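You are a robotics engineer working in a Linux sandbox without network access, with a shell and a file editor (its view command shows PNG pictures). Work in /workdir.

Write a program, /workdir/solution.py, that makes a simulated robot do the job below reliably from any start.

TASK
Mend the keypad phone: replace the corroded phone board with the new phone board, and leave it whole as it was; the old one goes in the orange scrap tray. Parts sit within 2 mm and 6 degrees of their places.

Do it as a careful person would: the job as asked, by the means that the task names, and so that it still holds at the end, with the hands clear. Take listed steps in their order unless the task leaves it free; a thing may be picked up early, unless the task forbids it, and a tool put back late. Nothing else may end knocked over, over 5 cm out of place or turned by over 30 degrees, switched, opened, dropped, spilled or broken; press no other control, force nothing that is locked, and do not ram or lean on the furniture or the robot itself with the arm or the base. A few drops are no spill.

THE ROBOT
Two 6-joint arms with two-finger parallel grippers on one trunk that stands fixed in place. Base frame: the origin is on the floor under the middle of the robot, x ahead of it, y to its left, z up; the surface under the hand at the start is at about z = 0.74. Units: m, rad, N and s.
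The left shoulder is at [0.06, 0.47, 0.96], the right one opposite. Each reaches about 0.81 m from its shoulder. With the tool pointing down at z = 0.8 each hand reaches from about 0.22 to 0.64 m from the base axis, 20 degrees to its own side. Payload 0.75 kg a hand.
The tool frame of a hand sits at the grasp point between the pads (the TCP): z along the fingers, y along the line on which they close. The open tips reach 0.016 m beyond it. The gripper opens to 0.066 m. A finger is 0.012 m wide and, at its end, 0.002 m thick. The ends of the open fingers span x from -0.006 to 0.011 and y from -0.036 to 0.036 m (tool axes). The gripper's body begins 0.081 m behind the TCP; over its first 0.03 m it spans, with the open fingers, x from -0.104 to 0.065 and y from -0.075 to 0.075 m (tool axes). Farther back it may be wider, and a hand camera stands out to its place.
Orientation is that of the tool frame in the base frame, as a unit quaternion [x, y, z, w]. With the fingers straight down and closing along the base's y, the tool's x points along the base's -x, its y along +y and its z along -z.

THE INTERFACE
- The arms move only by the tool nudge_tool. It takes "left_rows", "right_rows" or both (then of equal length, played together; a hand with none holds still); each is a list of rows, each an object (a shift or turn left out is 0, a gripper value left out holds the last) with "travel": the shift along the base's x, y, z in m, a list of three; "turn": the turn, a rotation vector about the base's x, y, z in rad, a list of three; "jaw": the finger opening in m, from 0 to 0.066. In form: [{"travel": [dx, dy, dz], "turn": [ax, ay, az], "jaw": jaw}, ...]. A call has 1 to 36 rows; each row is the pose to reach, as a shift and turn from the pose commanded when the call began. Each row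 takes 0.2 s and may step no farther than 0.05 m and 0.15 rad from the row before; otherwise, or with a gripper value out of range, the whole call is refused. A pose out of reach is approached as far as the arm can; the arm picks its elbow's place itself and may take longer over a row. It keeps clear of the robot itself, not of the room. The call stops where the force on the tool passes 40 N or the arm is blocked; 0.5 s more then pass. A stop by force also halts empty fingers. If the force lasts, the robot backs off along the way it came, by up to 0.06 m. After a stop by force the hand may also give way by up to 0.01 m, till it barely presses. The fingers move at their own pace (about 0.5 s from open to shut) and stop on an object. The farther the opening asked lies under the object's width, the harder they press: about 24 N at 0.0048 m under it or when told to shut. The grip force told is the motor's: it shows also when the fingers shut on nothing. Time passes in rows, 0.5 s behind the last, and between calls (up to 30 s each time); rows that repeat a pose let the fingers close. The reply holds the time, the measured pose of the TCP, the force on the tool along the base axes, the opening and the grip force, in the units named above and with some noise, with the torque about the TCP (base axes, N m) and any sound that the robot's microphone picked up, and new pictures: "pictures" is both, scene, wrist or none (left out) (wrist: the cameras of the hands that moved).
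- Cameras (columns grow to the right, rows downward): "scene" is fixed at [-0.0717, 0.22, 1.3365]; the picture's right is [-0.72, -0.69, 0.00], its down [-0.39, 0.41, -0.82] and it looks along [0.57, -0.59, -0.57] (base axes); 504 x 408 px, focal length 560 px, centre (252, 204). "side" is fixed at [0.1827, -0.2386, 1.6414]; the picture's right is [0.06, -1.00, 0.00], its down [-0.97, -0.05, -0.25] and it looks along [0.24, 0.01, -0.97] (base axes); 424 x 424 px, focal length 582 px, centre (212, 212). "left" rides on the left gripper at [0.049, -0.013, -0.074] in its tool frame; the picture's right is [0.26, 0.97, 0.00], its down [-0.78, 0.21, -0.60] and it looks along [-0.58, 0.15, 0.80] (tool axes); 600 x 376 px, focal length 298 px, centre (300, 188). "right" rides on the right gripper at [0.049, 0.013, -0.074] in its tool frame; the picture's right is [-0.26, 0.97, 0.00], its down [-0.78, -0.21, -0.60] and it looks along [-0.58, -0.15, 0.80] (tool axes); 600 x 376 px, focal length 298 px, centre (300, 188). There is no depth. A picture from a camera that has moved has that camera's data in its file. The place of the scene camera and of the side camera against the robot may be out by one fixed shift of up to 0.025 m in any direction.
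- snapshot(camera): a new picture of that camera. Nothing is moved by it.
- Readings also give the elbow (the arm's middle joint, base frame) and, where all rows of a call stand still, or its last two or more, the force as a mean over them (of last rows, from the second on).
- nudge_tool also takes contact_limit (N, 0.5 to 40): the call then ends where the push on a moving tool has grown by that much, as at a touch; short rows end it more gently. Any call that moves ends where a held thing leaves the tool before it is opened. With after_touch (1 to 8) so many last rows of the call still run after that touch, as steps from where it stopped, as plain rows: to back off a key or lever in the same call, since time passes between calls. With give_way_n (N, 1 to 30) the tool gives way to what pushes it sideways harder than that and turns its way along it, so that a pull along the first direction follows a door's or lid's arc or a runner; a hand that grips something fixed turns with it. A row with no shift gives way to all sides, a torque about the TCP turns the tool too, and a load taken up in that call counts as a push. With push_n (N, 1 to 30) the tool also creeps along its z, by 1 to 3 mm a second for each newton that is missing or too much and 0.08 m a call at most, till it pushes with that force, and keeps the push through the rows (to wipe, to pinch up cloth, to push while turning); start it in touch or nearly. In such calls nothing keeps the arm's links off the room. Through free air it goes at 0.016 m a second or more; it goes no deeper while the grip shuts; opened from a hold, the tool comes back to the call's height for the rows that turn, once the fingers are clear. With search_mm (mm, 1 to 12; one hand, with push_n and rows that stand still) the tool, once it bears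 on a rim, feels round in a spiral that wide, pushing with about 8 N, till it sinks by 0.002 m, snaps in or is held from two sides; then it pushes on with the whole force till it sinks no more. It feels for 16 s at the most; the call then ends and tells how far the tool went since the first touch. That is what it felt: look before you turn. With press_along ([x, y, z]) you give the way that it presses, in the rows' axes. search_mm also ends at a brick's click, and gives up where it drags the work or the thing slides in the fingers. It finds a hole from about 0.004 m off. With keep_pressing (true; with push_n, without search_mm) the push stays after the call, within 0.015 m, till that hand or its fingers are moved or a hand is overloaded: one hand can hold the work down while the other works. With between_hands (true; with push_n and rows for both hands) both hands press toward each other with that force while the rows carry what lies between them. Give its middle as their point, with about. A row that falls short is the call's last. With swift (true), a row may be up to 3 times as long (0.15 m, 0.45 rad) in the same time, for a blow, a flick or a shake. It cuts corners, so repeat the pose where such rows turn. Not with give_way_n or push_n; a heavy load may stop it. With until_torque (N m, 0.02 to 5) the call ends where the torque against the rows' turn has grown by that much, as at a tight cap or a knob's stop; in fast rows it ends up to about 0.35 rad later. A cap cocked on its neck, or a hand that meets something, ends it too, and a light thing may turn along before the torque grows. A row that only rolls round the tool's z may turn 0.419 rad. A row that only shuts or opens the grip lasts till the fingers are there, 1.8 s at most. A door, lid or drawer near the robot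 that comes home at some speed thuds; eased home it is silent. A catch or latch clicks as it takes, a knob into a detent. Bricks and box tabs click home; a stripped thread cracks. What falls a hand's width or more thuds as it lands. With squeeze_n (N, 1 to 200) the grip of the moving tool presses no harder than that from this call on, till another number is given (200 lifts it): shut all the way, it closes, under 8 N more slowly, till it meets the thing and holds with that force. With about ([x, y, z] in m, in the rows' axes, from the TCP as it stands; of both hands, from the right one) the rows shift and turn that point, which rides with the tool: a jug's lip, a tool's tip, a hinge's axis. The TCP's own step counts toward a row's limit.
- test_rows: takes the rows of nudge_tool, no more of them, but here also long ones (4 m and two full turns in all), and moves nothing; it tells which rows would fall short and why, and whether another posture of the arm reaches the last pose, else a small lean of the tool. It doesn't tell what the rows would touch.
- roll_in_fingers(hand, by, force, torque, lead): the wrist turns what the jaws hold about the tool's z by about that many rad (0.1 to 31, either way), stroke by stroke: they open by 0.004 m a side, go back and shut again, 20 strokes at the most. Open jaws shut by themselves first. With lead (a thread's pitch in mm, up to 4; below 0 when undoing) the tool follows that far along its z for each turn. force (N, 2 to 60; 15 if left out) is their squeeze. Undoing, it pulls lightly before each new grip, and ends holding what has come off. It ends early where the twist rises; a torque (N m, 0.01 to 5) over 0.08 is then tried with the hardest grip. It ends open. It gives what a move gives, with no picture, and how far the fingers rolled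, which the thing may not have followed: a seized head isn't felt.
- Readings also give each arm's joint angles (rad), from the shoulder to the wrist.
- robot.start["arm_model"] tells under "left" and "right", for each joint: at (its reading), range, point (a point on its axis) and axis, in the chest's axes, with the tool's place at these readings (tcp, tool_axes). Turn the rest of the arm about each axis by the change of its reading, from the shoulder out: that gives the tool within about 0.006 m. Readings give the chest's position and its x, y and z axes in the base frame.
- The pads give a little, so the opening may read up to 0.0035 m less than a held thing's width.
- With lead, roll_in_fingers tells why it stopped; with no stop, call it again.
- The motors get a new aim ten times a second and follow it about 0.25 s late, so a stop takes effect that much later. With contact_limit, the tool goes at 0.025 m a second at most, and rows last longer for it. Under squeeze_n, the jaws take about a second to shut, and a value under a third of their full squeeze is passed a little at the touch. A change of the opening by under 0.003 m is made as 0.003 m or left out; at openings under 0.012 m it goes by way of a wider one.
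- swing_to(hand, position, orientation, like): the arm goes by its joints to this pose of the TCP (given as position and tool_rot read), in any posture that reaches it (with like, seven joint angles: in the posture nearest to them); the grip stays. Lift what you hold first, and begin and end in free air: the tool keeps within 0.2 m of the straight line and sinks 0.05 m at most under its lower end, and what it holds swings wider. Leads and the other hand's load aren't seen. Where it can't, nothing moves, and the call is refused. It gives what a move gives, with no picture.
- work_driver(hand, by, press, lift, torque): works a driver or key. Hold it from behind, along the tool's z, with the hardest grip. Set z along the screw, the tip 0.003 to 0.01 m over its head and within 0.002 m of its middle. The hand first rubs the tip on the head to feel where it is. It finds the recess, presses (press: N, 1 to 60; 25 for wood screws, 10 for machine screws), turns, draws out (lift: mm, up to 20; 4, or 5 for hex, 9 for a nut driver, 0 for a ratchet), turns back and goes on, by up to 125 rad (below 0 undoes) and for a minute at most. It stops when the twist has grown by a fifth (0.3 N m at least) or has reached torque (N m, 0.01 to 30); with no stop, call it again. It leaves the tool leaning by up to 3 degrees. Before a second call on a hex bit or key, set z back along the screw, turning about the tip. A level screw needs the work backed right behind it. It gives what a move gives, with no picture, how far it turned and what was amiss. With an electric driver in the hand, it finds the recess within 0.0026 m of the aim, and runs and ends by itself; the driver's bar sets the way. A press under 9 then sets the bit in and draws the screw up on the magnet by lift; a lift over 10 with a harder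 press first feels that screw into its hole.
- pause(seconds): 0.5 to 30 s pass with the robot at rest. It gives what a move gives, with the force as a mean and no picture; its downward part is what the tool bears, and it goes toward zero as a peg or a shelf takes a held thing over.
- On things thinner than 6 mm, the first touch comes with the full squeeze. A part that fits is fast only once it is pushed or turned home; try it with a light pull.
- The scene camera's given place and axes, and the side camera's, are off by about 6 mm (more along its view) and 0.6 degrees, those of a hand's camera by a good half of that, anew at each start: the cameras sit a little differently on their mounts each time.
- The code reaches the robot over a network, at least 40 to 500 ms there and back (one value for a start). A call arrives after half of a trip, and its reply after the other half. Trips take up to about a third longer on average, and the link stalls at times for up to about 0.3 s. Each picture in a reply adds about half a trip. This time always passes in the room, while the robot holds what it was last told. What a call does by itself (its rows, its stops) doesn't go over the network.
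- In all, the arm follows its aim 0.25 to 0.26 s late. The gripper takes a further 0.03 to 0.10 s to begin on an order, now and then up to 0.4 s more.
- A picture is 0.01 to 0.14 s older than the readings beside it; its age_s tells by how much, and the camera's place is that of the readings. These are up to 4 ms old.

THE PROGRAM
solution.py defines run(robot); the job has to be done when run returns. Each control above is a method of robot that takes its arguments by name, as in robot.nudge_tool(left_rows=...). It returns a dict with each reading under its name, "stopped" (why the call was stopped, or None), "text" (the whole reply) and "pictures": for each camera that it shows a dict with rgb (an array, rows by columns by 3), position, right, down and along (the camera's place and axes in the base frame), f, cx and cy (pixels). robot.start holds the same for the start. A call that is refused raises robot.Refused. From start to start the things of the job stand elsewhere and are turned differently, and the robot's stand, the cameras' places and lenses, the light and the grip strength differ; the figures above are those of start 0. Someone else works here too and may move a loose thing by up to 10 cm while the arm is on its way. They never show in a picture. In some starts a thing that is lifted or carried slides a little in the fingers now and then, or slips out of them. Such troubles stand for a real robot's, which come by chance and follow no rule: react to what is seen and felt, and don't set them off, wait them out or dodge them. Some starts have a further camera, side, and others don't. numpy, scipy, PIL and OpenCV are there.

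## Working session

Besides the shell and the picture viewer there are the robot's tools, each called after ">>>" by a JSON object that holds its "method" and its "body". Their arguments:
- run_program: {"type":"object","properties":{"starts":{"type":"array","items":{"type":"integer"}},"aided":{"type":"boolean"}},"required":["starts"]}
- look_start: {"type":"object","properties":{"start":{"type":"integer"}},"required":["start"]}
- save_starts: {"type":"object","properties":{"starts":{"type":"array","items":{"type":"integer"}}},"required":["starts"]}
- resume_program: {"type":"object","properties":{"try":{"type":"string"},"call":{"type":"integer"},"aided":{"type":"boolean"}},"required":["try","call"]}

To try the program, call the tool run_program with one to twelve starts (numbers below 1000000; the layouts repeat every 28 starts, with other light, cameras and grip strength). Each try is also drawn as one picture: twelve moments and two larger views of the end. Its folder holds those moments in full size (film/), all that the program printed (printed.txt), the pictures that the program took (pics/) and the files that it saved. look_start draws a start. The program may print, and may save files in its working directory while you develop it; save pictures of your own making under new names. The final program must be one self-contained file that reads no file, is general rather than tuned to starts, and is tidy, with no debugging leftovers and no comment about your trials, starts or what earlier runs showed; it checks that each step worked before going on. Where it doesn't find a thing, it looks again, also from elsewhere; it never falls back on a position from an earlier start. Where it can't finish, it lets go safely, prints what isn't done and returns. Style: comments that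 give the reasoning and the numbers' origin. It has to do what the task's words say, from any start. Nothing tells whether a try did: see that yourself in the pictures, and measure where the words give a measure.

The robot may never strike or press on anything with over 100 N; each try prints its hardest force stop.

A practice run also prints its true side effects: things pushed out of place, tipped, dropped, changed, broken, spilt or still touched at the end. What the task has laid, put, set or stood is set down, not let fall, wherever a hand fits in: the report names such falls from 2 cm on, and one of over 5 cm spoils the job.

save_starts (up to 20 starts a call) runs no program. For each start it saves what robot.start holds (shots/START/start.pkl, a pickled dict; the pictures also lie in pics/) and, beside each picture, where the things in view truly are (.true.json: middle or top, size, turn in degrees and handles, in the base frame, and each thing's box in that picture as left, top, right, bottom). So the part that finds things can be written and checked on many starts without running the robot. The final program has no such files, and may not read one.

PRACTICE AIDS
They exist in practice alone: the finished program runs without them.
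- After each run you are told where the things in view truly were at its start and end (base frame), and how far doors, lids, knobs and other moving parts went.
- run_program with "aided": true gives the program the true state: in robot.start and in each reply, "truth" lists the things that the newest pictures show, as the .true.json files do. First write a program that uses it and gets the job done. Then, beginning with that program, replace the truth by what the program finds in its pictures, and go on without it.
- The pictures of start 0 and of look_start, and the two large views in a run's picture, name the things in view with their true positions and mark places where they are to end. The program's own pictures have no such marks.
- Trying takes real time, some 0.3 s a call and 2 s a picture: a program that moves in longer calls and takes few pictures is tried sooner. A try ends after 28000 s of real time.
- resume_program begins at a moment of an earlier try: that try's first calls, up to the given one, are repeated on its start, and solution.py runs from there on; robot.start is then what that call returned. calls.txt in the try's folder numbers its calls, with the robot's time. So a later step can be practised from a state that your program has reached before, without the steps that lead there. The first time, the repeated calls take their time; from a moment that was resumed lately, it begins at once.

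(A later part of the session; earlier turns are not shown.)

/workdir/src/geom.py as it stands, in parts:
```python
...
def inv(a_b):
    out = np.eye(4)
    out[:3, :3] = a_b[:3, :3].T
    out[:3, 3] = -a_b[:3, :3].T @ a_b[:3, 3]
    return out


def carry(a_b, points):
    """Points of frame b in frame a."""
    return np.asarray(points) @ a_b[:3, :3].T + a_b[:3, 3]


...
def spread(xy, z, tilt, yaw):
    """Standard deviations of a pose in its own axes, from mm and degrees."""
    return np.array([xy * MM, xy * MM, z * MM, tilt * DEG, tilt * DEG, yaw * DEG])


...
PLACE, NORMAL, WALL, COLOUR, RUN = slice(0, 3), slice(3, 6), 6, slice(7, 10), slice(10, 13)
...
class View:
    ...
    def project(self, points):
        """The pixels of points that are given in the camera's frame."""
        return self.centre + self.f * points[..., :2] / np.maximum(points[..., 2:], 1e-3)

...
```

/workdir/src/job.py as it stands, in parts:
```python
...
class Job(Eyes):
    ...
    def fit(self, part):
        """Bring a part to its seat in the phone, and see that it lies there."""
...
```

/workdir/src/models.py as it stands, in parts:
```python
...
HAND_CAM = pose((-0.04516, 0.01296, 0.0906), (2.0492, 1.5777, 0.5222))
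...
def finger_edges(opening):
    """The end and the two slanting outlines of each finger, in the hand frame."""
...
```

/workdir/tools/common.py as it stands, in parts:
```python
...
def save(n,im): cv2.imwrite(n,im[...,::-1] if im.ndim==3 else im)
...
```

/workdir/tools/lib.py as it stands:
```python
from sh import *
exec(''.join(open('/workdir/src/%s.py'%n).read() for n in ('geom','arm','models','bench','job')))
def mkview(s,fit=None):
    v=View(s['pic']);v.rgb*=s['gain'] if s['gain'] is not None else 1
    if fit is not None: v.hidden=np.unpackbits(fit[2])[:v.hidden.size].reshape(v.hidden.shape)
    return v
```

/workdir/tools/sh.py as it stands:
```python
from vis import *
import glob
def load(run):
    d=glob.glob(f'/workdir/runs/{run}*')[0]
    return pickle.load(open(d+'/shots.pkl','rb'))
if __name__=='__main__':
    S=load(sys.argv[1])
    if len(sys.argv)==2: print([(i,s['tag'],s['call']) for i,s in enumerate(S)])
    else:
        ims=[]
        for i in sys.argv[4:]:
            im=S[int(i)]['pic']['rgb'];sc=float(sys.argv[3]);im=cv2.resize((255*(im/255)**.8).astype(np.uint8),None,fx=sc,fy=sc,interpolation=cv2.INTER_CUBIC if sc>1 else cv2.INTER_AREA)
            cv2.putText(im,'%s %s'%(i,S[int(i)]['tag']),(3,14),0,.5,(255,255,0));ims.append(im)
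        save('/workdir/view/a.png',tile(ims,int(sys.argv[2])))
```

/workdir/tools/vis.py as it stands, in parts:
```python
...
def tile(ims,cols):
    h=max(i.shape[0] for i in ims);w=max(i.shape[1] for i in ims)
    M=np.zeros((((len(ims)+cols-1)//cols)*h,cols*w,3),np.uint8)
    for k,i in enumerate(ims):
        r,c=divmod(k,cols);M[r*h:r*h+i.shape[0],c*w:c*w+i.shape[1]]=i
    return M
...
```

>>> {"method": "run_program", "body": {"starts": [112,113,114,115,116,117,118,119,120,121,122,123], "aided": false}}

```text
start 112: the program ran to its end; ended at 724 s after 634 calls; force stops 0; side effects: none; picture: runs/062_start112/film.png
truly, at the start (base frame, m): new phone board middle [0.441, -0.15, 0.755], turned -89.0 degrees; small phone screen middle [0.467, -0.245, 0.782], turned -90.0 degrees; black keypad middle [0.418, -0.245, 0.783], turned -90.0 degrees; red front cover middle [0.445, -0.245, 0.78], turned -90.0 degrees; scrap top [0.445, -0.05, 0.744], turned -90.0 degrees; woofer middle [0.315, 0.105, 0.756], turned -90.0 degrees; woofer middle [0.405, 0.105, 0.756], turned -90.0 degrees; orange scrap tray middle [0.445, -0.05, 0.751], turned -90.0 degrees; tweeter middle [0.49, 0.105, 0.752], turned -90.0 degrees; blue board rest middle [0.44, -0.15, 0.746], turned -89.0 degrees; grey front panel middle [0.405, 0.197, 0.748], turned -90.0 degrees; green parts rest middle [0.43, -0.425, 0.746], turned -90.0 degrees; grey parts rest middle [0.43, -0.35, 0.746], turned -90.0 degrees; phone holder middle [0.445, -0.245, 0.762], turned -90.0 degrees; brown speaker cabinet middle [0.405, 0.3, 0.771], turned -90.0 degrees; phone leaflet middle [0.625, -0.274, 0.887], turned -88.0 degrees
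truly, at the end (base frame, m): new phone board middle [0.445, -0.245, 0.779], turned -90.0 degrees; small phone screen middle [0.467, -0.245, 0.782], turned -90.0 degrees; black keypad middle [0.417, -0.246, 0.783], turned -90.0 degrees; red front cover middle [0.445, -0.245, 0.78], turned -90.0 degrees; corroded phone board middle [0.448, -0.046, 0.747], turned -91.0 degrees; scrap top [0.446, -0.046, 0.744], turned -90.0 degrees; phone holder middle [0.445, -0.245, 0.762], turned -90.0 degrees; blue board rest middle [0.44, -0.15, 0.746], turned -89.0 degrees; phone leaflet middle [0.625, -0.274, 0.887], turned -88.0 degrees; grey parts rest middle [0.43, -0.35, 0.746], turned -90.0 degrees; green parts rest middle [0.43, -0.425, 0.746], turned -90.0 degrees; orange scrap tray middle [0.446, -0.046, 0.751], turned -90.0 degrees; woofer middle [0.315, 0.105, 0.756], turned -90.0 degrees; brown speaker cabinet middle [0.405, 0.3, 0.771], turned -90.0 degrees; grey front panel middle [0.405, 0.197, 0.748], turned -90.0 degrees; woofer middle [0.405, 0.105, 0.756], turned -90.0 degrees
the hand bears on something
The phone is mended and the old board is in the tray.
calls 634 pics 115 584s

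start 113: the program ran to its end; ended at 734 s after 531 calls; force stops 0; side effects: none; picture: runs/062_start113/film.png
truly, at the start (base frame, m): new phone board middle [0.511, -0.149, 0.755], turned -85.0 degrees; small phone screen middle [0.517, -0.245, 0.782], turned -90.0 degrees; black keypad middle [0.468, -0.245, 0.783], turned -90.0 degrees; red front cover middle [0.495, -0.245, 0.78], turned -90.0 degrees; scrap top [0.495, -0.05, 0.744], turned -90.0 degrees; woofer middle [0.365, 0.105, 0.756], turned -90.0 degrees; woofer middle [0.455, 0.105, 0.756], turned -90.0 degrees; orange scrap tray middle [0.495, -0.05, 0.751], turned -90.0 degrees; grey parts rest middle [0.48, -0.35, 0.746], turned -90.0 degrees; blue board rest middle [0.51, -0.149, 0.746], turned -85.0 degrees; phone holder middle [0.495, -0.245, 0.762], turned -90.0 degrees; green parts rest middle [0.48, -0.425, 0.746], turned -90.0 degrees; grey front panel middle [0.455, 0.197, 0.748], turned -90.0 degrees; tweeter middle [0.54, 0.105, 0.752], turned -90.0 degrees; phone leaflet middle [0.674, -0.244, 0.887], turned -91.0 degrees; brown speaker cabinet middle [0.455, 0.3, 0.771], turned -90.0 degrees
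truly, at the end (base frame, m): new phone board middle [0.496, -0.245, 0.779], turned -90.0 degrees; small phone screen middle [0.517, -0.245, 0.782], turned -90.0 degrees; black keypad middle [0.467, -0.246, 0.783], turned -90.0 degrees; red front cover middle [0.495, -0.245, 0.78], turned -90.0 degrees; corroded phone board middle [0.494, -0.053, 0.747], turned -89.0 degrees; scrap top [0.495, -0.052, 0.744], turned -89.0 degrees; phone holder middle [0.495, -0.245, 0.762], turned -90.0 degrees; blue board rest middle [0.51, -0.149, 0.746], turned -85.0 degrees; phone leaflet middle [0.674, -0.244, 0.887], turned -91.0 degrees; grey parts rest middle [0.48, -0.35, 0.746], turned -90.0 degrees; green parts rest middle [0.48, -0.425, 0.746], turned -90.0 degrees; orange scrap tray middle [0.495, -0.052, 0.751], turned -89.0 degrees; woofer middle [0.365, 0.105, 0.756], turned -90.0 degrees; brown speaker cabinet middle [0.455, 0.3, 0.771], turned -90.0 degrees; grey front panel middle [0.455, 0.197, 0.748], turned -90.0 degrees; woofer middle [0.455, 0.105, 0.756], turned -90.0 degrees
The phone is mended and the old board is in the tray.
calls 531 pics 94 558s

start 114: the program ran to its end; ended at 709 s after 527 calls; force stops 0; side effects: none; picture: runs/062_start114/film.png
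truly, at the start (base frame, m): new phone board middle [0.442, -0.144, 0.755], turned -87.0 degrees; small phone screen middle [0.467, -0.245, 0.782], turned -90.0 degrees; black keypad middle [0.418, -0.245, 0.783], turned -90.0 degrees; red front cover middle [0.445, -0.245, 0.78], turned -90.0 degrees; scrap top [0.457, -0.056, 0.744], turned -81.0 degrees; woofer middle [0.315, 0.105, 0.756], turned -90.0 degrees; woofer middle [0.405, 0.105, 0.756], turned -90.0 degrees; orange scrap tray middle [0.457, -0.056, 0.751], turned -81.0 degrees; tweeter middle [0.49, 0.105, 0.752], turned -90.0 degrees; blue board rest middle [0.441, -0.144, 0.746], turned -87.0 degrees; grey front panel middle [0.405, 0.197, 0.748], turned -90.0 degrees; phone holder middle [0.445, -0.245, 0.762], turned -90.0 degrees; grey parts rest middle [0.43, -0.35, 0.746], turned -90.0 degrees; green parts rest middle [0.43, -0.425, 0.746], turned -90.0 degrees; phone leaflet middle [0.619, -0.243, 0.887], turned -89.0 degrees; brown speaker cabinet middle [0.405, 0.3, 0.771], turned -90.0 degrees
truly, at the end (base frame, m): new phone board middle [0.445, -0.245, 0.779], turned -90.0 degrees; small phone screen middle [0.466, -0.245, 0.782], turned -89.0 degrees; black keypad middle [0.417, -0.246, 0.783], turned -90.0 degrees; red front cover middle [0.445, -0.245, 0.78], turned -90.0 degrees; corroded phone board middle [0.458, -0.054, 0.747], turned -79.0 degrees; scrap top [0.457, -0.054, 0.744], turned -80.0 degrees; phone holder middle [0.445, -0.245, 0.762], turned -90.0 degrees; phone leaflet middle [0.619, -0.243, 0.887], turned -89.0 degrees; blue board rest middle [0.441, -0.144, 0.746], turned -87.0 degrees; grey parts rest middle [0.43, -0.35, 0.746], turned -90.0 degrees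; green parts rest middle [0.43, -0.425, 0.746], turned -90.0 degrees; orange scrap tray middle [0.457, -0.054, 0.751], turned -80.0 degrees; woofer middle [0.315, 0.105, 0.756], turned -90.0 degrees; brown speaker cabinet middle [0.405, 0.3, 0.771], turned -90.0 degrees; grey front panel middle [0.405, 0.197, 0.748], turned -90.0 degrees; woofer middle [0.405, 0.105, 0.756], turned -90.0 degrees
The phone is mended and the old board is in the tray.
calls 527 pics 101 552s

start 115: the program ran to its end; ended at 1068 s after 696 calls; force stops 0; side effects: none; picture: runs/062_start115/film.png
truly, at the start (base frame, m): new phone board middle [0.466, -0.139, 0.755], turned -79.0 degrees; small phone screen middle [0.517, -0.245, 0.782], turned -90.0 degrees; black keypad middle [0.468, -0.245, 0.783], turned -90.0 degrees; red front cover middle [0.495, -0.245, 0.78], turned -90.0 degrees; scrap top [0.495, -0.05, 0.744], turned -90.0 degrees; woofer middle [0.365, 0.105, 0.756], turned -90.0 degrees; woofer middle [0.455, 0.105, 0.756], turned -90.0 degrees; orange scrap tray middle [0.495, -0.05, 0.751], turned -90.0 degrees; blue board rest middle [0.465, -0.14, 0.746], turned -79.0 degrees; tweeter middle [0.54, 0.105, 0.752], turned -90.0 degrees; grey front panel middle [0.455, 0.197, 0.748], turned -90.0 degrees; phone holder middle [0.495, -0.245, 0.762], turned -90.0 degrees; grey parts rest middle [0.48, -0.35, 0.746], turned -90.0 degrees; green parts rest middle [0.48, -0.425, 0.746], turned -90.0 degrees; brown speaker cabinet middle [0.455, 0.3, 0.771], turned -90.0 degrees; phone leaflet middle [0.679, -0.238, 0.887], turned -92.0 degrees
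truly, at the end (base frame, m): new phone board middle [0.495, -0.246, 0.779], turned -90.0 degrees; small phone screen middle [0.516, -0.245, 0.782], turned -90.0 degrees; black keypad middle [0.467, -0.246, 0.783], turned -90.0 degrees; red front cover middle [0.495, -0.245, 0.78], turned -90.0 degrees; corroded phone board middle [0.508, -0.045, 0.747], turned -87.0 degrees; scrap top [0.494, -0.047, 0.744], turned -89.0 degrees; phone holder middle [0.495, -0.245, 0.762], turned -90.0 degrees; phone leaflet middle [0.679, -0.238, 0.887], turned -92.0 degrees; grey parts rest middle [0.48, -0.35, 0.746], turned -90.0 degrees; blue board rest middle [0.465, -0.14, 0.746], turned -79.0 degrees; green parts rest middle [0.48, -0.425, 0.746], turned -90.0 degrees; orange scrap tray middle [0.494, -0.047, 0.751], turned -89.0 degrees; woofer middle [0.365, 0.105, 0.756], turned -90.0 degrees; brown speaker cabinet middle [0.455, 0.3, 0.771], turned -90.0 degrees; grey front panel middle [0.455, 0.197, 0.748], turned -90.0 degrees; woofer middle [0.455, 0.105, 0.756], turned -90.0 degrees
a move was stopped in row 8 (right hand): the held thing left the tool; the commanded pose
the old board has slipped out of the fingers
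the old board is not found
a move was refused: row 1 steps farther than a row can; nothing moved
a move was stopped in row 6 (right hand): the held thing left the tool; the commanded pose
the old board has slipped out of the fingers
a move was stopped in row 3 (right hand): the held thing left the tool; the commanded pose
the old board has slipped out of the fingers
the earpiece is not seen under the fingers
The phone is mended and the old board is in the tray.
calls 695 pics 147 815s

start 116: the program ran to its end; ended at 712 s after 561 calls; force stops 0; side effects: none; picture: runs/062_start116/film.png
truly, at the start (base frame, m): new phone board middle [0.418, -0.128, 0.755], turned -92.0 degrees; small phone screen middle [0.467, -0.245, 0.782], turned -90.0 degrees; black keypad middle [0.418, -0.245, 0.783], turned -90.0 degrees; red front cover middle [0.445, -0.245, 0.78], turned -90.0 degrees; scrap top [0.445, -0.05, 0.744], turned -90.0 degrees; woofer middle [0.315, 0.105, 0.756], turned -90.0 degrees; woofer middle [0.405, 0.105, 0.756], turned -90.0 degrees; orange scrap tray middle [0.445, -0.05, 0.751], turned -90.0 degrees; blue board rest middle [0.417, -0.128, 0.746], turned -92.0 degrees; green parts rest middle [0.43, -0.425, 0.746], turned -90.0 degrees; tweeter middle [0.49, 0.105, 0.752], turned -90.0 degrees; grey parts rest middle [0.43, -0.35, 0.746], turned -90.0 degrees; grey front panel middle [0.405, 0.197, 0.748], turned -90.0 degrees; phone holder middle [0.445, -0.245, 0.762], turned -90.0 degrees; phone leaflet middle [0.61, -0.217, 0.887], turned -90.0 degrees; brown speaker cabinet middle [0.405, 0.3, 0.771], turned -90.0 degrees
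truly, at the end (base frame, m): new phone board middle [0.445, -0.245, 0.779], turned -90.0 degrees; small phone screen middle [0.467, -0.245, 0.782], turned -90.0 degrees; black keypad middle [0.417, -0.245, 0.783], turned -90.0 degrees; red front cover middle [0.445, -0.245, 0.78], turned -90.0 degrees; corroded phone board middle [0.446, -0.051, 0.747], turned -90.0 degrees; scrap top [0.444, -0.05, 0.744], turned -90.0 degrees; phone holder middle [0.445, -0.245, 0.762], turned -90.0 degrees; phone leaflet middle [0.61, -0.217, 0.887], turned -90.0 degrees; grey parts rest middle [0.43, -0.35, 0.746], turned -90.0 degrees; blue board rest middle [0.417, -0.128, 0.746], turned -92.0 degrees; green parts rest middle [0.43, -0.425, 0.746], turned -90.0 degrees; orange scrap tray middle [0.444, -0.05, 0.751], turned -90.0 degrees; woofer middle [0.315, 0.105, 0.756], turned -90.0 degrees; brown speaker cabinet middle [0.405, 0.3, 0.771], turned -90.0 degrees; grey front panel middle [0.405, 0.197, 0.748], turned -90.0 degrees; woofer middle [0.405, 0.105, 0.756], turned -90.0 degrees
The phone is mended and the old board is in the tray.
calls 561 pics 96 545s

start 117: the program ran to its end; ended at 681 s after 560 calls; force stops 0; side effects: none; picture: runs/062_start117/film.png
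truly, at the start (base frame, m): new phone board middle [0.414, -0.143, 0.755], turned -90.0 degrees; small phone screen middle [0.467, -0.245, 0.782], turned -90.0 degrees; black keypad middle [0.418, -0.245, 0.783], turned -90.0 degrees; red front cover middle [0.445, -0.245, 0.78], turned -90.0 degrees; scrap top [0.445, -0.05, 0.744], turned -90.0 degrees; woofer middle [0.315, 0.105, 0.756], turned -90.0 degrees; woofer middle [0.405, 0.105, 0.756], turned -90.0 degrees; orange scrap tray middle [0.445, -0.05, 0.751], turned -90.0 degrees; blue board rest middle [0.413, -0.143, 0.746], turned -90.0 degrees; tweeter middle [0.49, 0.105, 0.752], turned -90.0 degrees; grey front panel middle [0.405, 0.197, 0.748], turned -90.0 degrees; grey parts rest middle [0.43, -0.35, 0.746], turned -90.0 degrees; green parts rest middle [0.43, -0.425, 0.746], turned -90.0 degrees; phone holder middle [0.445, -0.245, 0.762], turned -90.0 degrees; brown speaker cabinet middle [0.405, 0.3, 0.771], turned -90.0 degrees; phone leaflet middle [0.624, -0.252, 0.887], turned -89.0 degrees
truly, at the end (base frame, m): new phone board middle [0.445, -0.245, 0.779], turned -90.0 degrees; small phone screen middle [0.466, -0.244, 0.782], turned -90.0 degrees; black keypad middle [0.417, -0.245, 0.783], turned -90.0 degrees; red front cover middle [0.445, -0.245, 0.78], turned -90.0 degrees; corroded phone board middle [0.45, -0.045, 0.747], turned -89.0 degrees; scrap top [0.445, -0.048, 0.744], turned -90.0 degrees; phone holder middle [0.445, -0.245, 0.762], turned -90.0 degrees; phone leaflet middle [0.624, -0.252, 0.887], turned -89.0 degrees; blue board rest middle [0.413, -0.143, 0.746], turned -90.0 degrees; grey parts rest middle [0.43, -0.35, 0.746], turned -90.0 degrees; green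 parts rest middle [0.43, -0.425, 0.746], turned -90.0 degrees; orange scrap tray middle [0.445, -0.048, 0.751], turned -90.0 degrees; woofer middle [0.315, 0.105, 0.756], turned -90.0 degrees; brown speaker cabinet middle [0.405, 0.3, 0.771], turned -90.0 degrees; grey front panel middle [0.405, 0.197, 0.748], turned -90.0 degrees; woofer middle [0.405, 0.105, 0.756], turned -90.0 degrees
a move was stopped in row 9 (right hand): the held thing left the tool; the commanded pose
the earpiece has slipped out of the fingers
The phone is mended and the old board is in the tray.
calls 560 pics 110 545s

start 118: the program ran to its end; ended at 294 s after 218 calls; force stops 0; side effects: none; picture: runs/062_start118/film.png
truly, at the start (base frame, m): new phone board middle [0.435, -0.133, 0.755], turned -94.0 degrees; small phone screen middle [0.467, -0.245, 0.782], turned -90.0 degrees; black keypad middle [0.418, -0.245, 0.783], turned -90.0 degrees; red front cover middle [0.445, -0.245, 0.78], turned -90.0 degrees; scrap top [0.445, -0.05, 0.744], turned -90.0 degrees; woofer middle [0.315, 0.105, 0.756], turned -90.0 degrees; woofer middle [0.405, 0.105, 0.756], turned -90.0 degrees; orange scrap tray middle [0.445, -0.05, 0.751], turned -90.0 degrees; blue board rest middle [0.434, -0.133, 0.746], turned -94.0 degrees; grey parts rest middle [0.43, -0.35, 0.746], turned -90.0 degrees; green parts rest middle [0.43, -0.425, 0.746], turned -90.0 degrees; tweeter middle [0.49, 0.105, 0.752], turned -90.0 degrees; grey front panel middle [0.405, 0.197, 0.748], turned -90.0 degrees; phone holder middle [0.445, -0.245, 0.762], turned -90.0 degrees; phone leaflet middle [0.624, -0.249, 0.887], turned -87.0 degrees; brown speaker cabinet middle [0.405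, 0.3, 0.771], turned -90.0 degrees
truly, at the end (base frame, m): new phone board middle [0.435, -0.133, 0.755], turned -94.0 degrees; small phone screen middle [0.467, -0.245, 0.782], turned -90.0 degrees; black keypad middle [0.418, -0.245, 0.783], turned -90.0 degrees; red front cover middle [0.445, -0.245, 0.78], turned -90.0 degrees; scrap top [0.445, -0.05, 0.744], turned -90.0 degrees; phone holder middle [0.445, -0.245, 0.762], turned -90.0 degrees; phone leaflet middle [0.624, -0.249, 0.887], turned -87.0 degrees; blue board rest middle [0.434, -0.133, 0.746], turned -94.0 degrees; grey parts rest middle [0.43, -0.35, 0.746], turned -90.0 degrees; green parts rest middle [0.43, -0.425, 0.746], turned -90.0 degrees; orange scrap tray middle [0.445, -0.05, 0.751], turned -90.0 degrees; woofer middle [0.315, 0.105, 0.756], turned -90.0 degrees; brown speaker cabinet middle [0.405, 0.3, 0.771], turned -90.0 degrees; grey front panel middle [0.405, 0.197, 0.748], turned -90.0 degrees; woofer middle [0.405, 0.105, 0.756], turned -90.0 degrees; tweeter middle [0.49, 0.105, 0.752], turned -90.0 degrees
the fingers did not close on the front cover
the fingers did not close on the front cover
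the fingers did not close on the front cover
the fingers did not close on the front cover
the fingers did not close on the front cover
the fingers did not close on the front cover
the fingers did not close on the front cover
the fingers did not close on the front cover
Stopped: the fingers did not close on the front cover
Not done: the new board is not in the phone; the old board is not in the scrap tray
calls 218 pics 33 181s

start 119: the program ran to its end; ended at 649 s after 535 calls; force stops 0; side effects: none; picture: runs/062_start119/film.png
truly, at the start (base frame, m): new phone board middle [0.473, -0.141, 0.755], turned -100.0 degrees; small phone screen middle [0.467, -0.245, 0.782], turned -90.0 degrees; black keypad middle [0.418, -0.245, 0.783], turned -90.0 degrees; red front cover middle [0.445, -0.245, 0.78], turned -90.0 degrees; scrap top [0.445, -0.05, 0.744], turned -90.0 degrees; orange scrap tray middle [0.445, -0.05, 0.751], turned -90.0 degrees; woofer middle [0.315, 0.105, 0.756], turned -90.0 degrees; woofer middle [0.405, 0.105, 0.756], turned -90.0 degrees; blue board rest middle [0.472, -0.14, 0.746], turned -100.0 degrees; tweeter middle [0.49, 0.105, 0.752], turned -90.0 degrees; green parts rest middle [0.43, -0.425, 0.746], turned -90.0 degrees; grey front panel middle [0.405, 0.197, 0.748], turned -90.0 degrees; grey parts rest middle [0.43, -0.35, 0.746], turned -90.0 degrees; phone holder middle [0.445, -0.245, 0.762], turned -90.0 degrees; phone leaflet middle [0.626, -0.303, 0.887], turned -89.0 degrees; brown speaker cabinet middle [0.405, 0.3, 0.771], turned -90.0 degrees
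truly, at the end (base frame, m): new phone board middle [0.446, -0.245, 0.779], turned -90.0 degrees; small phone screen middle [0.467, -0.244, 0.782], turned -90.0 degrees; black keypad middle [0.418, -0.245, 0.783], turned -90.0 degrees; red front cover middle [0.445, -0.245, 0.78], turned -90.0 degrees; corroded phone board middle [0.447, -0.052, 0.747], turned -90.0 degrees; scrap top [0.445, -0.052, 0.744], turned -90.0 degrees; phone holder middle [0.445, -0.245, 0.762], turned -90.0 degrees; grey parts rest middle [0.43, -0.35, 0.746], turned -90.0 degrees; blue board rest middle [0.472, -0.14, 0.746], turned -100.0 degrees; phone leaflet middle [0.626, -0.303, 0.887], turned -89.0 degrees; green parts rest middle [0.43, -0.425, 0.746], turned -90.0 degrees; orange scrap tray middle [0.445, -0.052, 0.751], turned -90.0 degrees; woofer middle [0.315, 0.105, 0.756], turned -90.0 degrees; brown speaker cabinet middle [0.405, 0.3, 0.771], turned -90.0 degrees; grey front panel middle [0.405, 0.197, 0.748], turned -90.0 degrees; woofer middle [0.405, 0.105, 0.756], turned -90.0 degrees
The phone is mended and the old board is in the tray.
calls 535 pics 95 514s

start 120: the program ran to its end; ended at 661 s after 502 calls; force stops 0; side effects: none; picture: runs/062_start120/film.png
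truly, at the start (base frame, m): new phone board middle [0.468, -0.137, 0.755], turned -93.0 degrees; small phone screen middle [0.467, -0.245, 0.782], turned -90.0 degrees; black keypad middle [0.418, -0.245, 0.783], turned -90.0 degrees; red front cover middle [0.445, -0.245, 0.78], turned -90.0 degrees; scrap top [0.445, -0.05, 0.744], turned -90.0 degrees; woofer middle [0.315, 0.105, 0.756], turned -90.0 degrees; woofer middle [0.405, 0.105, 0.756], turned -90.0 degrees; orange scrap tray middle [0.445, -0.05, 0.751], turned -90.0 degrees; tweeter middle [0.49, 0.105, 0.752], turned -90.0 degrees; blue board rest middle [0.467, -0.137, 0.746], turned -93.0 degrees; grey front panel middle [0.405, 0.197, 0.748], turned -90.0 degrees; phone holder middle [0.445, -0.245, 0.762], turned -90.0 degrees; green parts rest middle [0.43, -0.425, 0.746], turned -90.0 degrees; grey parts rest middle [0.43, -0.35, 0.746], turned -90.0 degrees; brown speaker cabinet middle [0.405, 0.3, 0.771], turned -90.0 degrees; phone leaflet middle [0.626, -0.247, 0.887], turned -91.0 degrees
truly, at the end (base frame, m): new phone board middle [0.446, -0.245, 0.779], turned -90.0 degrees; small phone screen middle [0.467, -0.245, 0.782], turned -90.0 degrees; black keypad middle [0.417, -0.245, 0.783], turned -90.0 degrees; red front cover middle [0.445, -0.245, 0.78], turned -90.0 degrees; corroded phone board middle [0.444, -0.048, 0.747], turned -90.0 degrees; scrap top [0.445, -0.047, 0.744], turned -90.0 degrees; phone holder middle [0.445, -0.245, 0.762], turned -90.0 degrees; phone leaflet middle [0.626, -0.247, 0.887], turned -91.0 degrees; grey parts rest middle [0.43, -0.35, 0.746], turned -90.0 degrees; blue board rest middle [0.467, -0.137, 0.746], turned -93.0 degrees;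 green parts rest middle [0.43, -0.425, 0.746], turned -90.0 degrees; orange scrap tray middle [0.445, -0.047, 0.751], turned -90.0 degrees; woofer middle [0.315, 0.105, 0.756], turned -90.0 degrees; brown speaker cabinet middle [0.405, 0.3, 0.771], turned -90.0 degrees; grey front panel middle [0.405, 0.197, 0.748], turned -90.0 degrees; woofer middle [0.405, 0.105, 0.756], turned -90.0 degrees
The phone is mended and the old board is in the tray.
calls 502 pics 94 518s

start 121: the program ran to its end; ended at 951 s after 663 calls; force stops 0; side effects: none; picture: runs/062_start121/film.png
truly, at the start (base frame, m): new phone board middle [0.436, -0.146, 0.755], turned -90.0 degrees; small phone screen middle [0.467, -0.245, 0.782], turned -90.0 degrees; black keypad middle [0.418, -0.245, 0.783], turned -90.0 degrees; red front cover middle [0.445, -0.245, 0.78], turned -90.0 degrees; scrap top [0.445, -0.05, 0.744], turned -90.0 degrees; woofer middle [0.315, 0.105, 0.756], turned -90.0 degrees; woofer middle [0.405, 0.105, 0.756], turned -90.0 degrees; orange scrap tray middle [0.445, -0.05, 0.751], turned -90.0 degrees; blue board rest middle [0.435, -0.146, 0.746], turned -90.0 degrees; tweeter middle [0.49, 0.105, 0.752], turned -90.0 degrees; grey front panel middle [0.405, 0.197, 0.748], turned -90.0 degrees; green parts rest middle [0.43, -0.425, 0.746], turned -90.0 degrees; phone holder middle [0.445, -0.245, 0.762], turned -90.0 degrees; grey parts rest middle [0.43, -0.35, 0.746], turned -90.0 degrees; brown speaker cabinet middle [0.405, 0.3, 0.771], turned -90.0 degrees; phone leaflet middle [0.633, -0.274, 0.887], turned -91.0 degrees
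truly, at the end (base frame, m): new phone board middle [0.445, -0.245, 0.779], turned -90.0 degrees; small phone screen middle [0.466, -0.246, 0.782], turned -90.0 degrees; black keypad middle [0.417, -0.245, 0.783], turned -90.0 degrees; red front cover middle [0.445, -0.245, 0.78], turned -90.0 degrees; corroded phone board middle [0.447, -0.051, 0.747], turned -90.0 degrees; scrap top [0.445, -0.05, 0.744], turned -90.0 degrees; phone holder middle [0.445, -0.245, 0.762], turned -90.0 degrees; blue board rest middle [0.435, -0.146, 0.746], turned -90.0 degrees; grey parts rest middle [0.43, -0.35, 0.746], turned -90.0 degrees; phone leaflet middle [0.633, -0.274, 0.887], turned -91.0 degrees; green parts rest middle [0.43, -0.425, 0.746], turned -90.0 degrees; orange scrap tray middle [0.445, -0.05, 0.751], turned -90.0 degrees; woofer middle [0.315, 0.105, 0.756], turned -90.0 degrees; brown speaker cabinet middle [0.405, 0.3, 0.771], turned -90.0 degrees; grey front panel middle [0.405, 0.197, 0.748], turned -90.0 degrees; woofer middle [0.405, 0.105, 0.756], turned -90.0 degrees
The phone is mended and the old board is in the tray.
calls 663 pics 113 689s

start 122: the program ran to its end; ended at 840 s after 670 calls; force stops 0; side effects: none; picture: runs/062_start122/film.png
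truly, at the start (base frame, m): new phone board middle [0.385, -0.134, 0.755], turned -84.0 degrees; small phone screen middle [0.467, -0.245, 0.782], turned -90.0 degrees; black keypad middle [0.418, -0.245, 0.783], turned -90.0 degrees; red front cover middle [0.445, -0.245, 0.78], turned -90.0 degrees; scrap top [0.445, -0.05, 0.744], turned -90.0 degrees; green parts rest middle [0.43, -0.425, 0.746], turned -90.0 degrees; grey parts rest middle [0.43, -0.35, 0.746], turned -90.0 degrees; woofer middle [0.315, 0.105, 0.756], turned -90.0 degrees; phone holder middle [0.445, -0.245, 0.762], turned -90.0 degrees; phone leaflet middle [0.613, -0.195, 0.887], turned -89.0 degrees; woofer middle [0.405, 0.105, 0.756], turned -90.0 degrees; orange scrap tray middle [0.445, -0.05, 0.751], turned -90.0 degrees; blue board rest middle [0.384, -0.134, 0.746], turned -84.0 degrees; tweeter middle [0.49, 0.105, 0.752], turned -90.0 degrees; grey front panel middle [0.405, 0.197, 0.748], turned -90.0 degrees; brown speaker cabinet middle [0.405, 0.3, 0.771], turned -90.0 degrees
truly, at the end (base frame, m): new phone board middle [0.446, -0.246, 0.779], turned -90.0 degrees; small phone screen middle [0.466, -0.246, 0.782], turned -90.0 degrees; black keypad middle [0.418, -0.246, 0.783], turned -90.0 degrees; red front cover middle [0.445, -0.245, 0.78], turned -90.0 degrees; corroded phone board middle [0.446, -0.05, 0.747], turned -89.0 degrees; scrap top [0.445, -0.05, 0.744], turned -90.0 degrees; phone holder middle [0.445, -0.245, 0.762], turned -90.0 degrees; phone leaflet middle [0.613, -0.195, 0.887], turned -89.0 degrees; grey parts rest middle [0.43, -0.35, 0.746], turned -90.0 degrees; blue board rest middle [0.384, -0.134, 0.746], turned -84.0 degrees; green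 parts rest middle [0.43, -0.425, 0.746], turned -90.0 degrees; orange scrap tray middle [0.445, -0.05, 0.751], turned -90.0 degrees; woofer middle [0.315, 0.105, 0.756], turned -90.0 degrees; brown speaker cabinet middle [0.405, 0.3, 0.771], turned -90.0 degrees; grey front panel middle [0.405, 0.197, 0.748], turned -90.0 degrees; woofer middle [0.405, 0.105, 0.756], turned -90.0 degrees
a move was stopped in row 5 (right hand): the held thing left the tool; the commanded pose
the earpiece has slipped out of the fingers
The phone is mended and the old board is in the tray.
calls 670 pics 115 654s

start 123: the program ran to its end; ended at 669 s after 542 calls; force stops 0; side effects: none; picture: runs/062_start123/film.png
truly, at the start (base frame, m): new phone board middle [0.488, -0.155, 0.755], turned -95.0 degrees; small phone screen middle [0.467, -0.245, 0.782], turned -90.0 degrees; black keypad middle [0.418, -0.245, 0.783], turned -90.0 degrees; red front cover middle [0.445, -0.245, 0.78], turned -90.0 degrees; scrap top [0.445, -0.05, 0.744], turned -90.0 degrees; orange scrap tray middle [0.445, -0.05, 0.751], turned -90.0 degrees; woofer middle [0.315, 0.105, 0.756], turned -90.0 degrees; woofer middle [0.405, 0.105, 0.756], turned -90.0 degrees; tweeter middle [0.49, 0.105, 0.752], turned -90.0 degrees; blue board rest middle [0.487, -0.155, 0.746], turned -95.0 degrees; grey front panel middle [0.405, 0.197, 0.748], turned -90.0 degrees; phone holder middle [0.445, -0.245, 0.762], turned -90.0 degrees; grey parts rest middle [0.43, -0.35, 0.746], turned -90.0 degrees; green parts rest middle [0.43, -0.425, 0.746], turned -90.0 degrees; phone leaflet middle [0.63, -0.206, 0.887], turned -90.0 degrees; brown speaker cabinet middle [0.405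, 0.3, 0.771], turned -90.0 degrees
truly, at the end (base frame, m): new phone board middle [0.445, -0.245, 0.779], turned -90.0 degrees; small phone screen middle [0.466, -0.245, 0.782], turned -90.0 degrees; black keypad middle [0.417, -0.246, 0.783], turned -90.0 degrees; red front cover middle [0.445, -0.245, 0.78], turned -90.0 degrees; corroded phone board middle [0.442, -0.049, 0.747], turned -89.0 degrees; scrap top [0.444, -0.048, 0.744], turned -90.0 degrees; phone holder middle [0.445, -0.245, 0.762], turned -90.0 degrees; blue board rest middle [0.487, -0.155, 0.746], turned -95.0 degrees; grey parts rest middle [0.43, -0.35, 0.746], turned -90.0 degrees; phone leaflet middle [0.63, -0.206, 0.887], turned -90.0 degrees; green parts rest middle [0.43, -0.425, 0.746], turned -90.0 degrees; orange scrap tray middle [0.444, -0.048, 0.751], turned -90.0 degrees; woofer middle [0.315, 0.105, 0.756], turned -90.0 degrees; brown speaker cabinet middle [0.405, 0.3, 0.771], turned -90.0 degrees; grey front panel middle [0.405, 0.197, 0.748], turned -90.0 degrees; woofer middle [0.405, 0.105, 0.756], turned -90.0 degrees
The phone is mended and the old board is in the tray.
calls 542 pics 96 517s
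```

```bash
cd /workdir; sed -n 1,48p runs/062_start118/out.txt | cut -c1-165; grep "jaws" runs/062_start118/out.txt | cut -c1-100 | head -16; echo; for r in runs/06[12]*; do echo -n "${r: -3}:"; awk '/jaws/&&/ g [0-9][0-9]?\.[0-9]/{if($(NF-2)>4)printf " %s/%s",$(NF-4),$(NF-2)}' $r/out.txt | cut -c1-150; done
```

```text
    move c2 look_from<calibrate<prepare [64.9 230.8 -85.7|0.3 -0.6 -0.0] err [0.7 1.3 -1.5|0.2 0.1 -0.0] b -0.4 w 65.9
  mount 57 [-2.0 -0.8 -9.3|-0.1 -0.0 0.3]
  #0 c3 measure<scan_for<calibrate phone 286 0.79  d [-14.5 -87.6 10.5|-0.0 -0.9 2.0] hand [-68.8 90.0 179.3|0.3 1.1 -2.0] sd [ 0.4s
    move c4 look_from<calibrate<prepare [-0.7 -181.3 1.5|-0.2 -1.1 0.0] err [-1.5 -2.1 -0.0|-0.4 0.1 0.1] b 0.0 w 65.9
  mount 54 [-3.5 0.8 -4.6|-0.1 -0.0 0.1]
  #1 c5 measure<scan_for<calibrate phone 191 0.84  d [-22.8 98.9 2.1|0.6 -0.2 1.9] hand [-71.3 -94.6 179.9|-1.0 0.3 -1.8] sd [ 0.3s
  YAW -1.86
  #1 c5 measure<scan_for<survey phone 196 0.86  d [-20.4 94.5 0.2|-0.0 -0.0 -0.1] hand [-70.8 -94.7 179.7|-1.0 0.3 -1.6] sd [ 0.4s
  #1 c5 measure<scan_for<survey new board 40 0.36 BAD d [-81.6 112.7 4.2|-0.1 -2.2 -4.4] hand [5.1 -113.2 163.2|-1.0 2.4 2.7] sd [ 0.3s
  #1 c5 measure<scan_for<survey grey rest 228 0.98  d [-37.5 -11.2 3.7|0.1 1.6 -0.2] hand [-59.0 11.4 174.6|-1.2 -1.3 -1.5] sd [ 0.3s
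  #1 c5 measure<scan_for<survey green rest 223 0.83  d [-37.9 -87.6 -1.3|-0.4 -1.2 0.5] hand [-49.1 87.0 182.7|-0.7 1.5 -2.3] sd [ 0.3s
  #1 c5 measure<scan_for<survey scrap tray 90 0.36 BAD d [161.5 -99.7 4.5|-0.4 -2.6 -11.8] hand [-259.5 45.3 187.9|-0.7 2.8 10.1] sd [ 0.3s
    move c6 look_from<survey<prepare [1.5 232.1 0.0|1.0 -0.3 1.7] err [-0.7 0.0 0.3|-0.6 0.2 -0.0] b -0.4 w 65.9
  #2 c7 measure<scan_for<survey new board 320 0.97  d [-36.3 -26.9 1.0|0.3 -0.3 -3.8] hand [-55.4 24.1 166.9|-0.8 0.4 3.7] sd [ 0.2s
  #2 c7 measure<scan_for<survey scrap tray 183 1.00  d [-21.3 56.2 1.5|-0.5 0.8 -0.1] hand [-71.7 -58.0 177.3|-0.0 -0.5 0.0] sd [ 0.2s
CHECKPOINT 0 call 8
STEP 0 front cover
    move c9 travel<visit<locate [70.1 -137.9 -90.3|0.4 -0.3 -0.1] err [0.6 -2.6 -0.2|0.2 0.0 -0.1] b 0.9 w 65.9
    move c10 travel<visit<locate [-0.6 2.6 -19.8|-0.2 -0.0 0.1] err [-1.6 -0.8 -6.1|-0.5 0.6 -0.1] b 0.5 w 65.9
  #3 c11 measure<spot<follow phone 356 0.86  d [0.1 -1.2 3.2|-0.0 0.4 0.0] hand [-2.1 0.3 60.7|-0.5 0.2 -0.2] sd [ 0.6s
  #3 c11 measure<locate<remove front cover 189 1.00  d [-0.1 0.0 0.1|-0.0 0.1 -0.1] hand [-2.0 0.3 21.2|-0.4 0.1 -0.1] sd [ 0.1s
    move c12 grip<pick<remove [2.0 -0.3 -8.1|0.4 -0.1 0.1] err [-3.2 -1.4 -4.6|-0.5 0.8 0.2] b 0.3 w 61.1
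  #4 c13 measure<sight<grip phone 355 0.92  d [-0.3 -0.2 -0.0|0.0 -0.0 -0.1] hand [-3.0 -1.2 48.1|-0.6 0.9 0.2] sd [ 0.0s
  #4 c13 measure<spot<follow front cover 183 1.00  d [0.1 0.0 -0.0|0.0 0.0 0.0] hand [-3.0 -1.2 8.6|-0.6 0.7 0.3] sd [ 0.1s
    settle 2 calls [-3.0 -1.2 -2.5|-0.6 0.7 0.3] -> [-0.8 0.1 -1.4|-0.1 0.3 0.2] b -1.3
    move c16 grip<pick<remove [0.8 -0.1 -8.2|0.1 -0.3 -0.2] err [-0.4 0.4 -1.6|-0.1 0.3 0.2] b 0.8 w 61.1
    settle 0 calls [-0.4 0.4 -0.1|-0.1 0.3 0.2] -> [-0.4 0.4 -0.1|-0.1 0.3 0.2] b 0.8
  #5 c18 measure<sight<close_on phone 330 0.89  d [-0.1 0.0 0.1|0.1 0.0 0.1] hand [0.1 0.2 39.2|-0.2 0.3 0.0] sd [ 0.0s
  #5 c18 measure<spot<follow front cover 181 1.00  d [-0.1 0.0 0.0|0.0 -0.0 -0.0] hand [0.1 0.2 -0.3|-0.2 0.2 0.1] sd [ 0.0s
    jaws c19 [0.5 0.2 0.5|0.1 -0.0 0.2] w 0.0 g 16.2 b -0.1
PRINT c19 the fingers did not close on the front cover
    jaws c21 [0.2 0.1 0.1|-0.0 -0.1 0.0] w 4.1 g 0.0 b -0.2
    move c22 travel<recover [0.0 0.0 30.1|0.0 0.0 0.0] err [0.5 0.5 -2.6|-0.2 0.2 0.1] b -1.7 w 4.1
    move c23 travel<recover [-0.5 -0.5 2.6|0.2 -0.4 -0.1] err [0.7 0.6 -2.8|0.0 0.1 0.0] b 0.2 w 4.1
    move c24 travel<visit<locate [-1.6 -1.2 2.8|-0.0 -0.1 -0.2] err [-0.1 -0.3 -2.2|0.0 0.1 0.2] b -0.1 w 4.1
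  #6 c25 measure<spot<follow phone 196 0.92  d [-0.2 -0.3 -0.2|-0.1 0.3 -0.1] hand [-0.2 -0.1 68.0|0.1 -0.3 0.4] sd [ 0.4s
  #6 c25 measure<locate<remove front cover 60 0.94  d [0.8 0.0 -0.0|-0.0 0.1 -0.1] hand [-1.0 -0.1 28.5|0.1 -0.3 0.4] sd [ 0.1s
    move c26 grip<pick<remove [1.0 0.1 -15.4|-0.1 0.3 -0.4] err [-0.3 0.7 -1.2|0.1 -0.0 0.1] b 0.3 w 60.3
  #7 c27 measure<sight<grip phone 323 0.88  d [0.1 0.2 0.2|0.1 -0.2 0.2] hand [0.5 0.7 51.2|-0.1 0.3 -0.1] sd [ 0.0s
  #7 c27 measure<spot<follow front cover 179 1.00  d [-0.8 0.0 0.1|0.0 -0.0 -0.0] hand [0.6 0.6 11.7|-0.1 0.2 -0.1] sd [ 0.1s
    settle 0 calls [0.6 0.6 0.6|-0.1 0.2 -0.1] -> [0.6 0.6 0.6|-0.1 0.2 -0.1] b 0.3
    move c28 grip<pick<remove [-0.6 -0.6 -10.2|0.1 -0.2 0.1] err [0.8 0.4 0.3|0.0 0.1 -0.1] b 0.7 w 60.3
    settle 12 calls [0.8 0.4 1.8|0.0 0.1 -0.1] -> [0.3 0.4 0.6|0.1 -0.0 -0.1] b 0.9
  #8 c42 measure<sight<close_on phone 329 0.90  d [0.4 -0.1 0.0|-0.0 -0.2 0.0] hand [0.0 0.5 40.1|0.2 0.2 -0.1] sd [ 0.0s
  #8 c42 measure<spot<follow front cover 178 1.00  d [-0.0 -0.0 -0.0|-0.0 -0.0 0.0] hand [0.1 0.5 0.5|0.2 0.2 -0.1] sd [ 0.0s
    settle 12 calls [0.1 0.5 0.5|0.2 0.2 -0.1] -> [0.3 -0.2 0.5|-0.1 0.1 -0.1] b -0.9
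  #9 c56 measure<sight<close_on phone 327 0.90  d [-0.2 0.1 0.0|-0.0 -0.0 0.0] hand [0.3 -0.3 40.0|0.0 0.1 -0.2] sd [ 0.0s
  #9 c56 measure<spot<follow front cover 179 1.00  d [-0.0 -0.0 -0.0|-0.0 0.0 0.0] hand [0.5 -0.3 0.5|-0.0 0.1 -0.1] sd [ 0.0s
    jaws c19 [0.5 0.2 0.5|0.1 -0.0 0.2] w 0.0 g 16.2 b -0.1
    jaws c21 [0.2 0.1 0.1|-0.0 -0.1 0.0] w 4.1 g 0.0 b -0.2
    jaws c57 [0.0 -0.1 -0.2|0.0 0.0 0.0] w 0.0 g 7.5 b -0.1
    jaws c59 [0.3 0.2 -0.0|0.1 -0.1 0.0] w 4.1 g 0.0 b 0.0
    jaws c75 [1.0 0.2 0.4|-0.0 -0.3 0.0] w 0.0 g 8.7 b -0.1
    jaws c77 [0.4 0.2 -0.0|0.1 -0.1 0.1] w 4.1 g 0.0 b 0.2
    jaws c98 [0.2 -0.2 -0.1|-0.1 -0.1 -0.2] w 0.0 g 12.0 b 0.0
    jaws c100 [0.2 0.2 -0.0|-0.0 -0.1 0.1] w 4.1 g 0.1 b 0.4
    jaws c112 [-0.1 0.1 -0.5|0.1 -0.1 -0.0] w 0.0 g 18.9 b 0.3
    jaws c114 [0.0 0.0 0.0|0.0 0.0 0.0] w 4.1 g 0.0 b 0.1
    jaws c131 [0.3 0.2 0.3|0.1 -0.1 0.1] w 0.0 g 17.0 b -0.3
    jaws c133 [0.1 0.1 0.1|0.0 0.0 0.0] w 4.1 g 0.1 b -0.4
    jaws c186 [0.2 0.1 0.2|0.0 0.0 0.0] w 0.0 g 16.4 b -0.2
    jaws c188 [0.0 0.1 0.0|-0.0 -0.0 0.0] w 4.1 g 0.1 b 0.1
    jaws c215 [0.4 0.1 0.6|0.0 0.0 0.0] w 0.0 g 8.7 b 0.2

100: 51.1/25.5 34.3/14.8 15.2/9.7 37.1/14.9 41.7/25.8 41.7/25.5 37.1/14.6 15.2/10.0 34.3/15.4 51.1/26.2
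101: 51.0/21.9 34.0/16.2 15.4/8.7 37.2/12.8 42.0/22.4 42.0/22.2 42.0/19.8 37.2/12.5 15.4/9.0 34.2/12.9 51.0/21.7
102: 51.1/22.4 34.3/12.8 15.2/9.4 37.4/13.6 42.1/22.2 42.1/22.5 37.1/16.3 15.2/9.6 34.3/12.7 51.1/21.7
103: 51.0/23.1 34.2/14.4 15.4/8.2 37.2/13.3 42.0/23.7 42.1/22.5 37.2/13.1 15.4/8.8 34.2/14.0 34.2/14.7 51.0/22.6
104: 51.0/26.2 34.3/14.9 15.4/10.0 37.3/14.9 41.8/26.0 41.8/26.0 37.3/14.7 15.4/9.7 34.3/15.3 51.0/26.2
105: 51.0/22.1 34.2/13.1 15.3/9.6 37.2/13.0 42.0/19.8 42.0/22.0 42.0/20.2 37.2/13.4 15.3/8.5 34.2/12.9 51.0/22.2
106: 50.9/22.0 34.2/12.1 15.6/7.5 37.2/12.4 42.2/19.8 42.2/21.9 42.2/20.3 37.2/12.8 15.6/7.9 34.2/12.5 50.9/22.7
107: 51.1/21.9 34.2/12.6 15.5/9.2 37.1/12.9 42.1/22.4 41.8/21.6 42.1/19.7 37.4/13.0 15.5/8.2 34.2/12.8 34.2/13.0 34.2/15.8 51.1/22.3
108: 51.0/21.9 34.2/12.5 15.4/8.7 37.2/15.6 42.0/21.8 42.0/21.9 37.2/15.6 15.4/8.1 34.2/15.5 51.0/22.1
109: 51.0/21.6 34.2/13.0 15.3/9.3 37.2/12.4 42.0/19.1 42.0/21.7 42.0/20.2 37.2/15.9 15.3/9.3 34.2/12.4 51.0/22.5
110: 50.9/21.3 34.3/12.7 15.4/8.9 37.2/12.6 42.0/22.3 42.0/22.3 37.2/12.1 15.4/9.0 34.3/12.9 34.3/12.6 50.9/21.8
111: 51.0/22.0 34.2/16.3 0.0/18.8 15.4/8.4 37.2/13.0 42.1/21.8 42.0/21.3 37.3/13.0 15.5/7.5 15.4/8.9 34.3/13.2 15.5/7.9 51.0/21.4
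112: 51.0/24.2 34.3/12.8 15.5/8.2 37.2/13.2 42.0/24.1 42.0/21.8 42.0/23.4 42.0/22.7 37.2/13.1 15.5/8.7 34.3/12.9 51.0/24.4
113: 51.1/21.7 34.3/15.4 15.4/8.0 37.3/12.5 42.1/21.9 42.1/21.2 37.0/16.0 15.4/8.7 34.3/12.4 51.1/22.1
114: 51.1/22.4 34.3/13.0 15.4/8.2 37.3/13.2 42.1/22.1 42.1/22.2 37.3/11.9 37.3/13.1 15.4/8.3 34.3/12.3 51.1/21.7
115: 51.1/22.0 34.3/12.7 15.4/9.0 37.3/12.5 42.1/22.2 42.3/19.8 46.2/7.8 46.0/8.8 37.3/12.4 37.3/13.0 37.3/12.8 37.3/13.0 15.4/8.3 34.3/13.1 51.1/21.4
116: 51.0/21.6 34.3/14.3 15.3/8.3 37.2/13.8 42.1/21.6 42.1/21.1 37.2/13.4 15.3/8.3 34.3/13.8 51.0/21.5
117: 51.1/23.5 34.3/14.6 15.2/7.8 37.1/14.6 42.1/23.1 42.1/22.8 37.1/14.5 15.6/8.1 15.6/7.9 15.2/9.0 34.3/13.0 34.3/13.8 51.1/22.2
118: 0.0/16.2 0.0/7.5 0.0/8.7 0.0/12.0 0.0/18.9 0.0/17.0 0.0/16.4 0.0/8.7
119: 51.0/20.9 34.2/13.6 15.6/7.9 37.2/13.0 42.0/21.1 42.0/20.9 37.2/15.2 15.4/8.4 34.2/13.7 34.2/14.3 51.2/21.6
120: 50.9/22.4 34.3/12.5 15.4/9.3 37.2/12.6 42.0/21.9 42.0/20.0 37.2/13.0 15.4/8.8 34.3/12.9 50.9/21.4
121: 51.0/21.7 34.3/12.8 15.3/8.0 37.1/13.7 42.2/21.4 42.2/22.4 37.1/13.0 15.3/8.4 34.3/12.1 34.3/13.1 34.3/13.0 51.0/21.9
122: 50.9/21.7 34.2/13.0 15.4/8.9 37.1/12.8 41.9/22.2 41.9/21.9 37.1/13.0 15.4/8.7 15.4/7.9 15.4/8.9 34.2/16.0 51.2/20.2
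123: 50.9/25.2 34.2/13.5 15.4/8.6 37.1/13.6 41.9/24.6 41.9/25.2 37.1/14.2 15.4/9.2 34.2/14.3 50.9/25.1
```

```bash
cd /workdir; for r in runs/06[12]*; do echo -n "${r: -3}:"; grep -h "  mount" $r/out.txt | sed 's/  mount//; s/|.*/]/' | tr '\n' ' '; echo; done; cd tools; cat > mnt.py <<'E'
from lib import *
def show(run,i,fits,sc=1):
    s=load(run)[i];v=mkview(s);im=cv2.resize((255*(v.rgb.clip(0,255)/255)**.6).astype(np.uint8),None,fx=sc,fy=sc)
    E=finger_edges(s['w'])
    for T,c in fits(v,E):
        for p in v.project(carry(T,E[:,PLACE])): cv2.circle(im,(int(p[0]*sc),int(p[1]*sc)),1,c,-1)
    return im
def fits(v,E):
    f=v.fit(E,inv(HAND_CAM),spread(3,3.5,.25,.25),reaches=(25,16,10,6,3,2,2))
    return [(inv(HAND_CAM),(255,0,255)),(f.pose,(0,255,0))]
if __name__=='__main__': save('/workdir/view/a.png',tile([show('062_start118',0,fits),show('062_start118',1,fits),show('062_start118',2,fits),show('062_start119',0,fits)],2))
E
python3 mnt.py
```

```text
100: 96 [-4.0 0.1 6.6]  89 [-4.0 0.0 6.6] 
101: 98 [0.4 -1.0 -1.1]  93 [0.4 -1.0 -1.1] 
102: 83 [-1.6 -1.0 -0.9]  96 [-1.6 -1.1 -1.0] 
103: 100 [5.2 0.5 -0.7]  94 [5.2 0.4 -0.7] 
104: 100 [-1.0 4.3 -3.9]  92 [-1.0 4.3 -3.9] 
105: 99 [1.4 -1.1 2.7]  98 [1.4 -1.0 2.8] 
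106: 95 [0.9 -0.9 3.0]  89 [0.9 -1.0 3.0]  88 [0.9 -0.9 3.0]  99 [0.9 -0.9 3.0]  94 [0.9 -0.9 3.1]  98 [0.9 -0.9 3.0] 
107: 100 [4.2 -1.2 -2.6]  100 [4.2 -1.2 -2.6] 
108: 96 [-3.2 -2.3 2.2]  93 [-3.2 -2.4 2.2] 
109: 91 [2.3 -1.6 -3.0]  97 [2.3 -1.7 -3.0] 
110: 91 [1.1 -0.4 -1.3]  93 [1.1 -0.5 -1.3] 
111: 96 [3.6 -3.2 -0.4]  92 [3.6 -3.3 -0.4]  87 [3.6 -3.2 -0.4]  100 [3.7 -3.3 -0.4]  95 [3.6 -3.2 -0.3] 
112: 98 [-6.3 -2.6 5.9]  95 [-6.3 -2.6 5.9] 
113: 97 [-2.1 1.5 2.1]  84 [-2.1 1.5 2.1] 
114: 83 [2.3 0.5 0.8]  84 [2.4 0.5 0.7] 
115: 90 [4.5 -1.6 1.4]  96 [4.5 -1.7 1.3] 
116: 99 [-2.1 -2.6 -1.6]  97 [-2.1 -2.6 -1.7] 
117: 83 [-3.1 2.0 4.7]  86 [-3.1 1.9 4.7] 
118: 57 [-2.0 -0.8 -9.3]  54 [-3.5 0.8 -4.6] 
119: 91 [-3.4 -0.1 0.2]  83 [-3.3 -0.2 0.3] 
120: 94 [0.6 1.5 5.0]  92 [0.6 1.4 5.0] 
121: 92 [-1.0 1.1 0.9]  91 [-1.0 1.0 0.9] 
122: 87 [-1.1 1.7 1.0]  99 [-1.1 1.7 1.0] 
123: 100 [-3.5 4.6 4.4]  89 [-3.5 4.6 4.4] 
```

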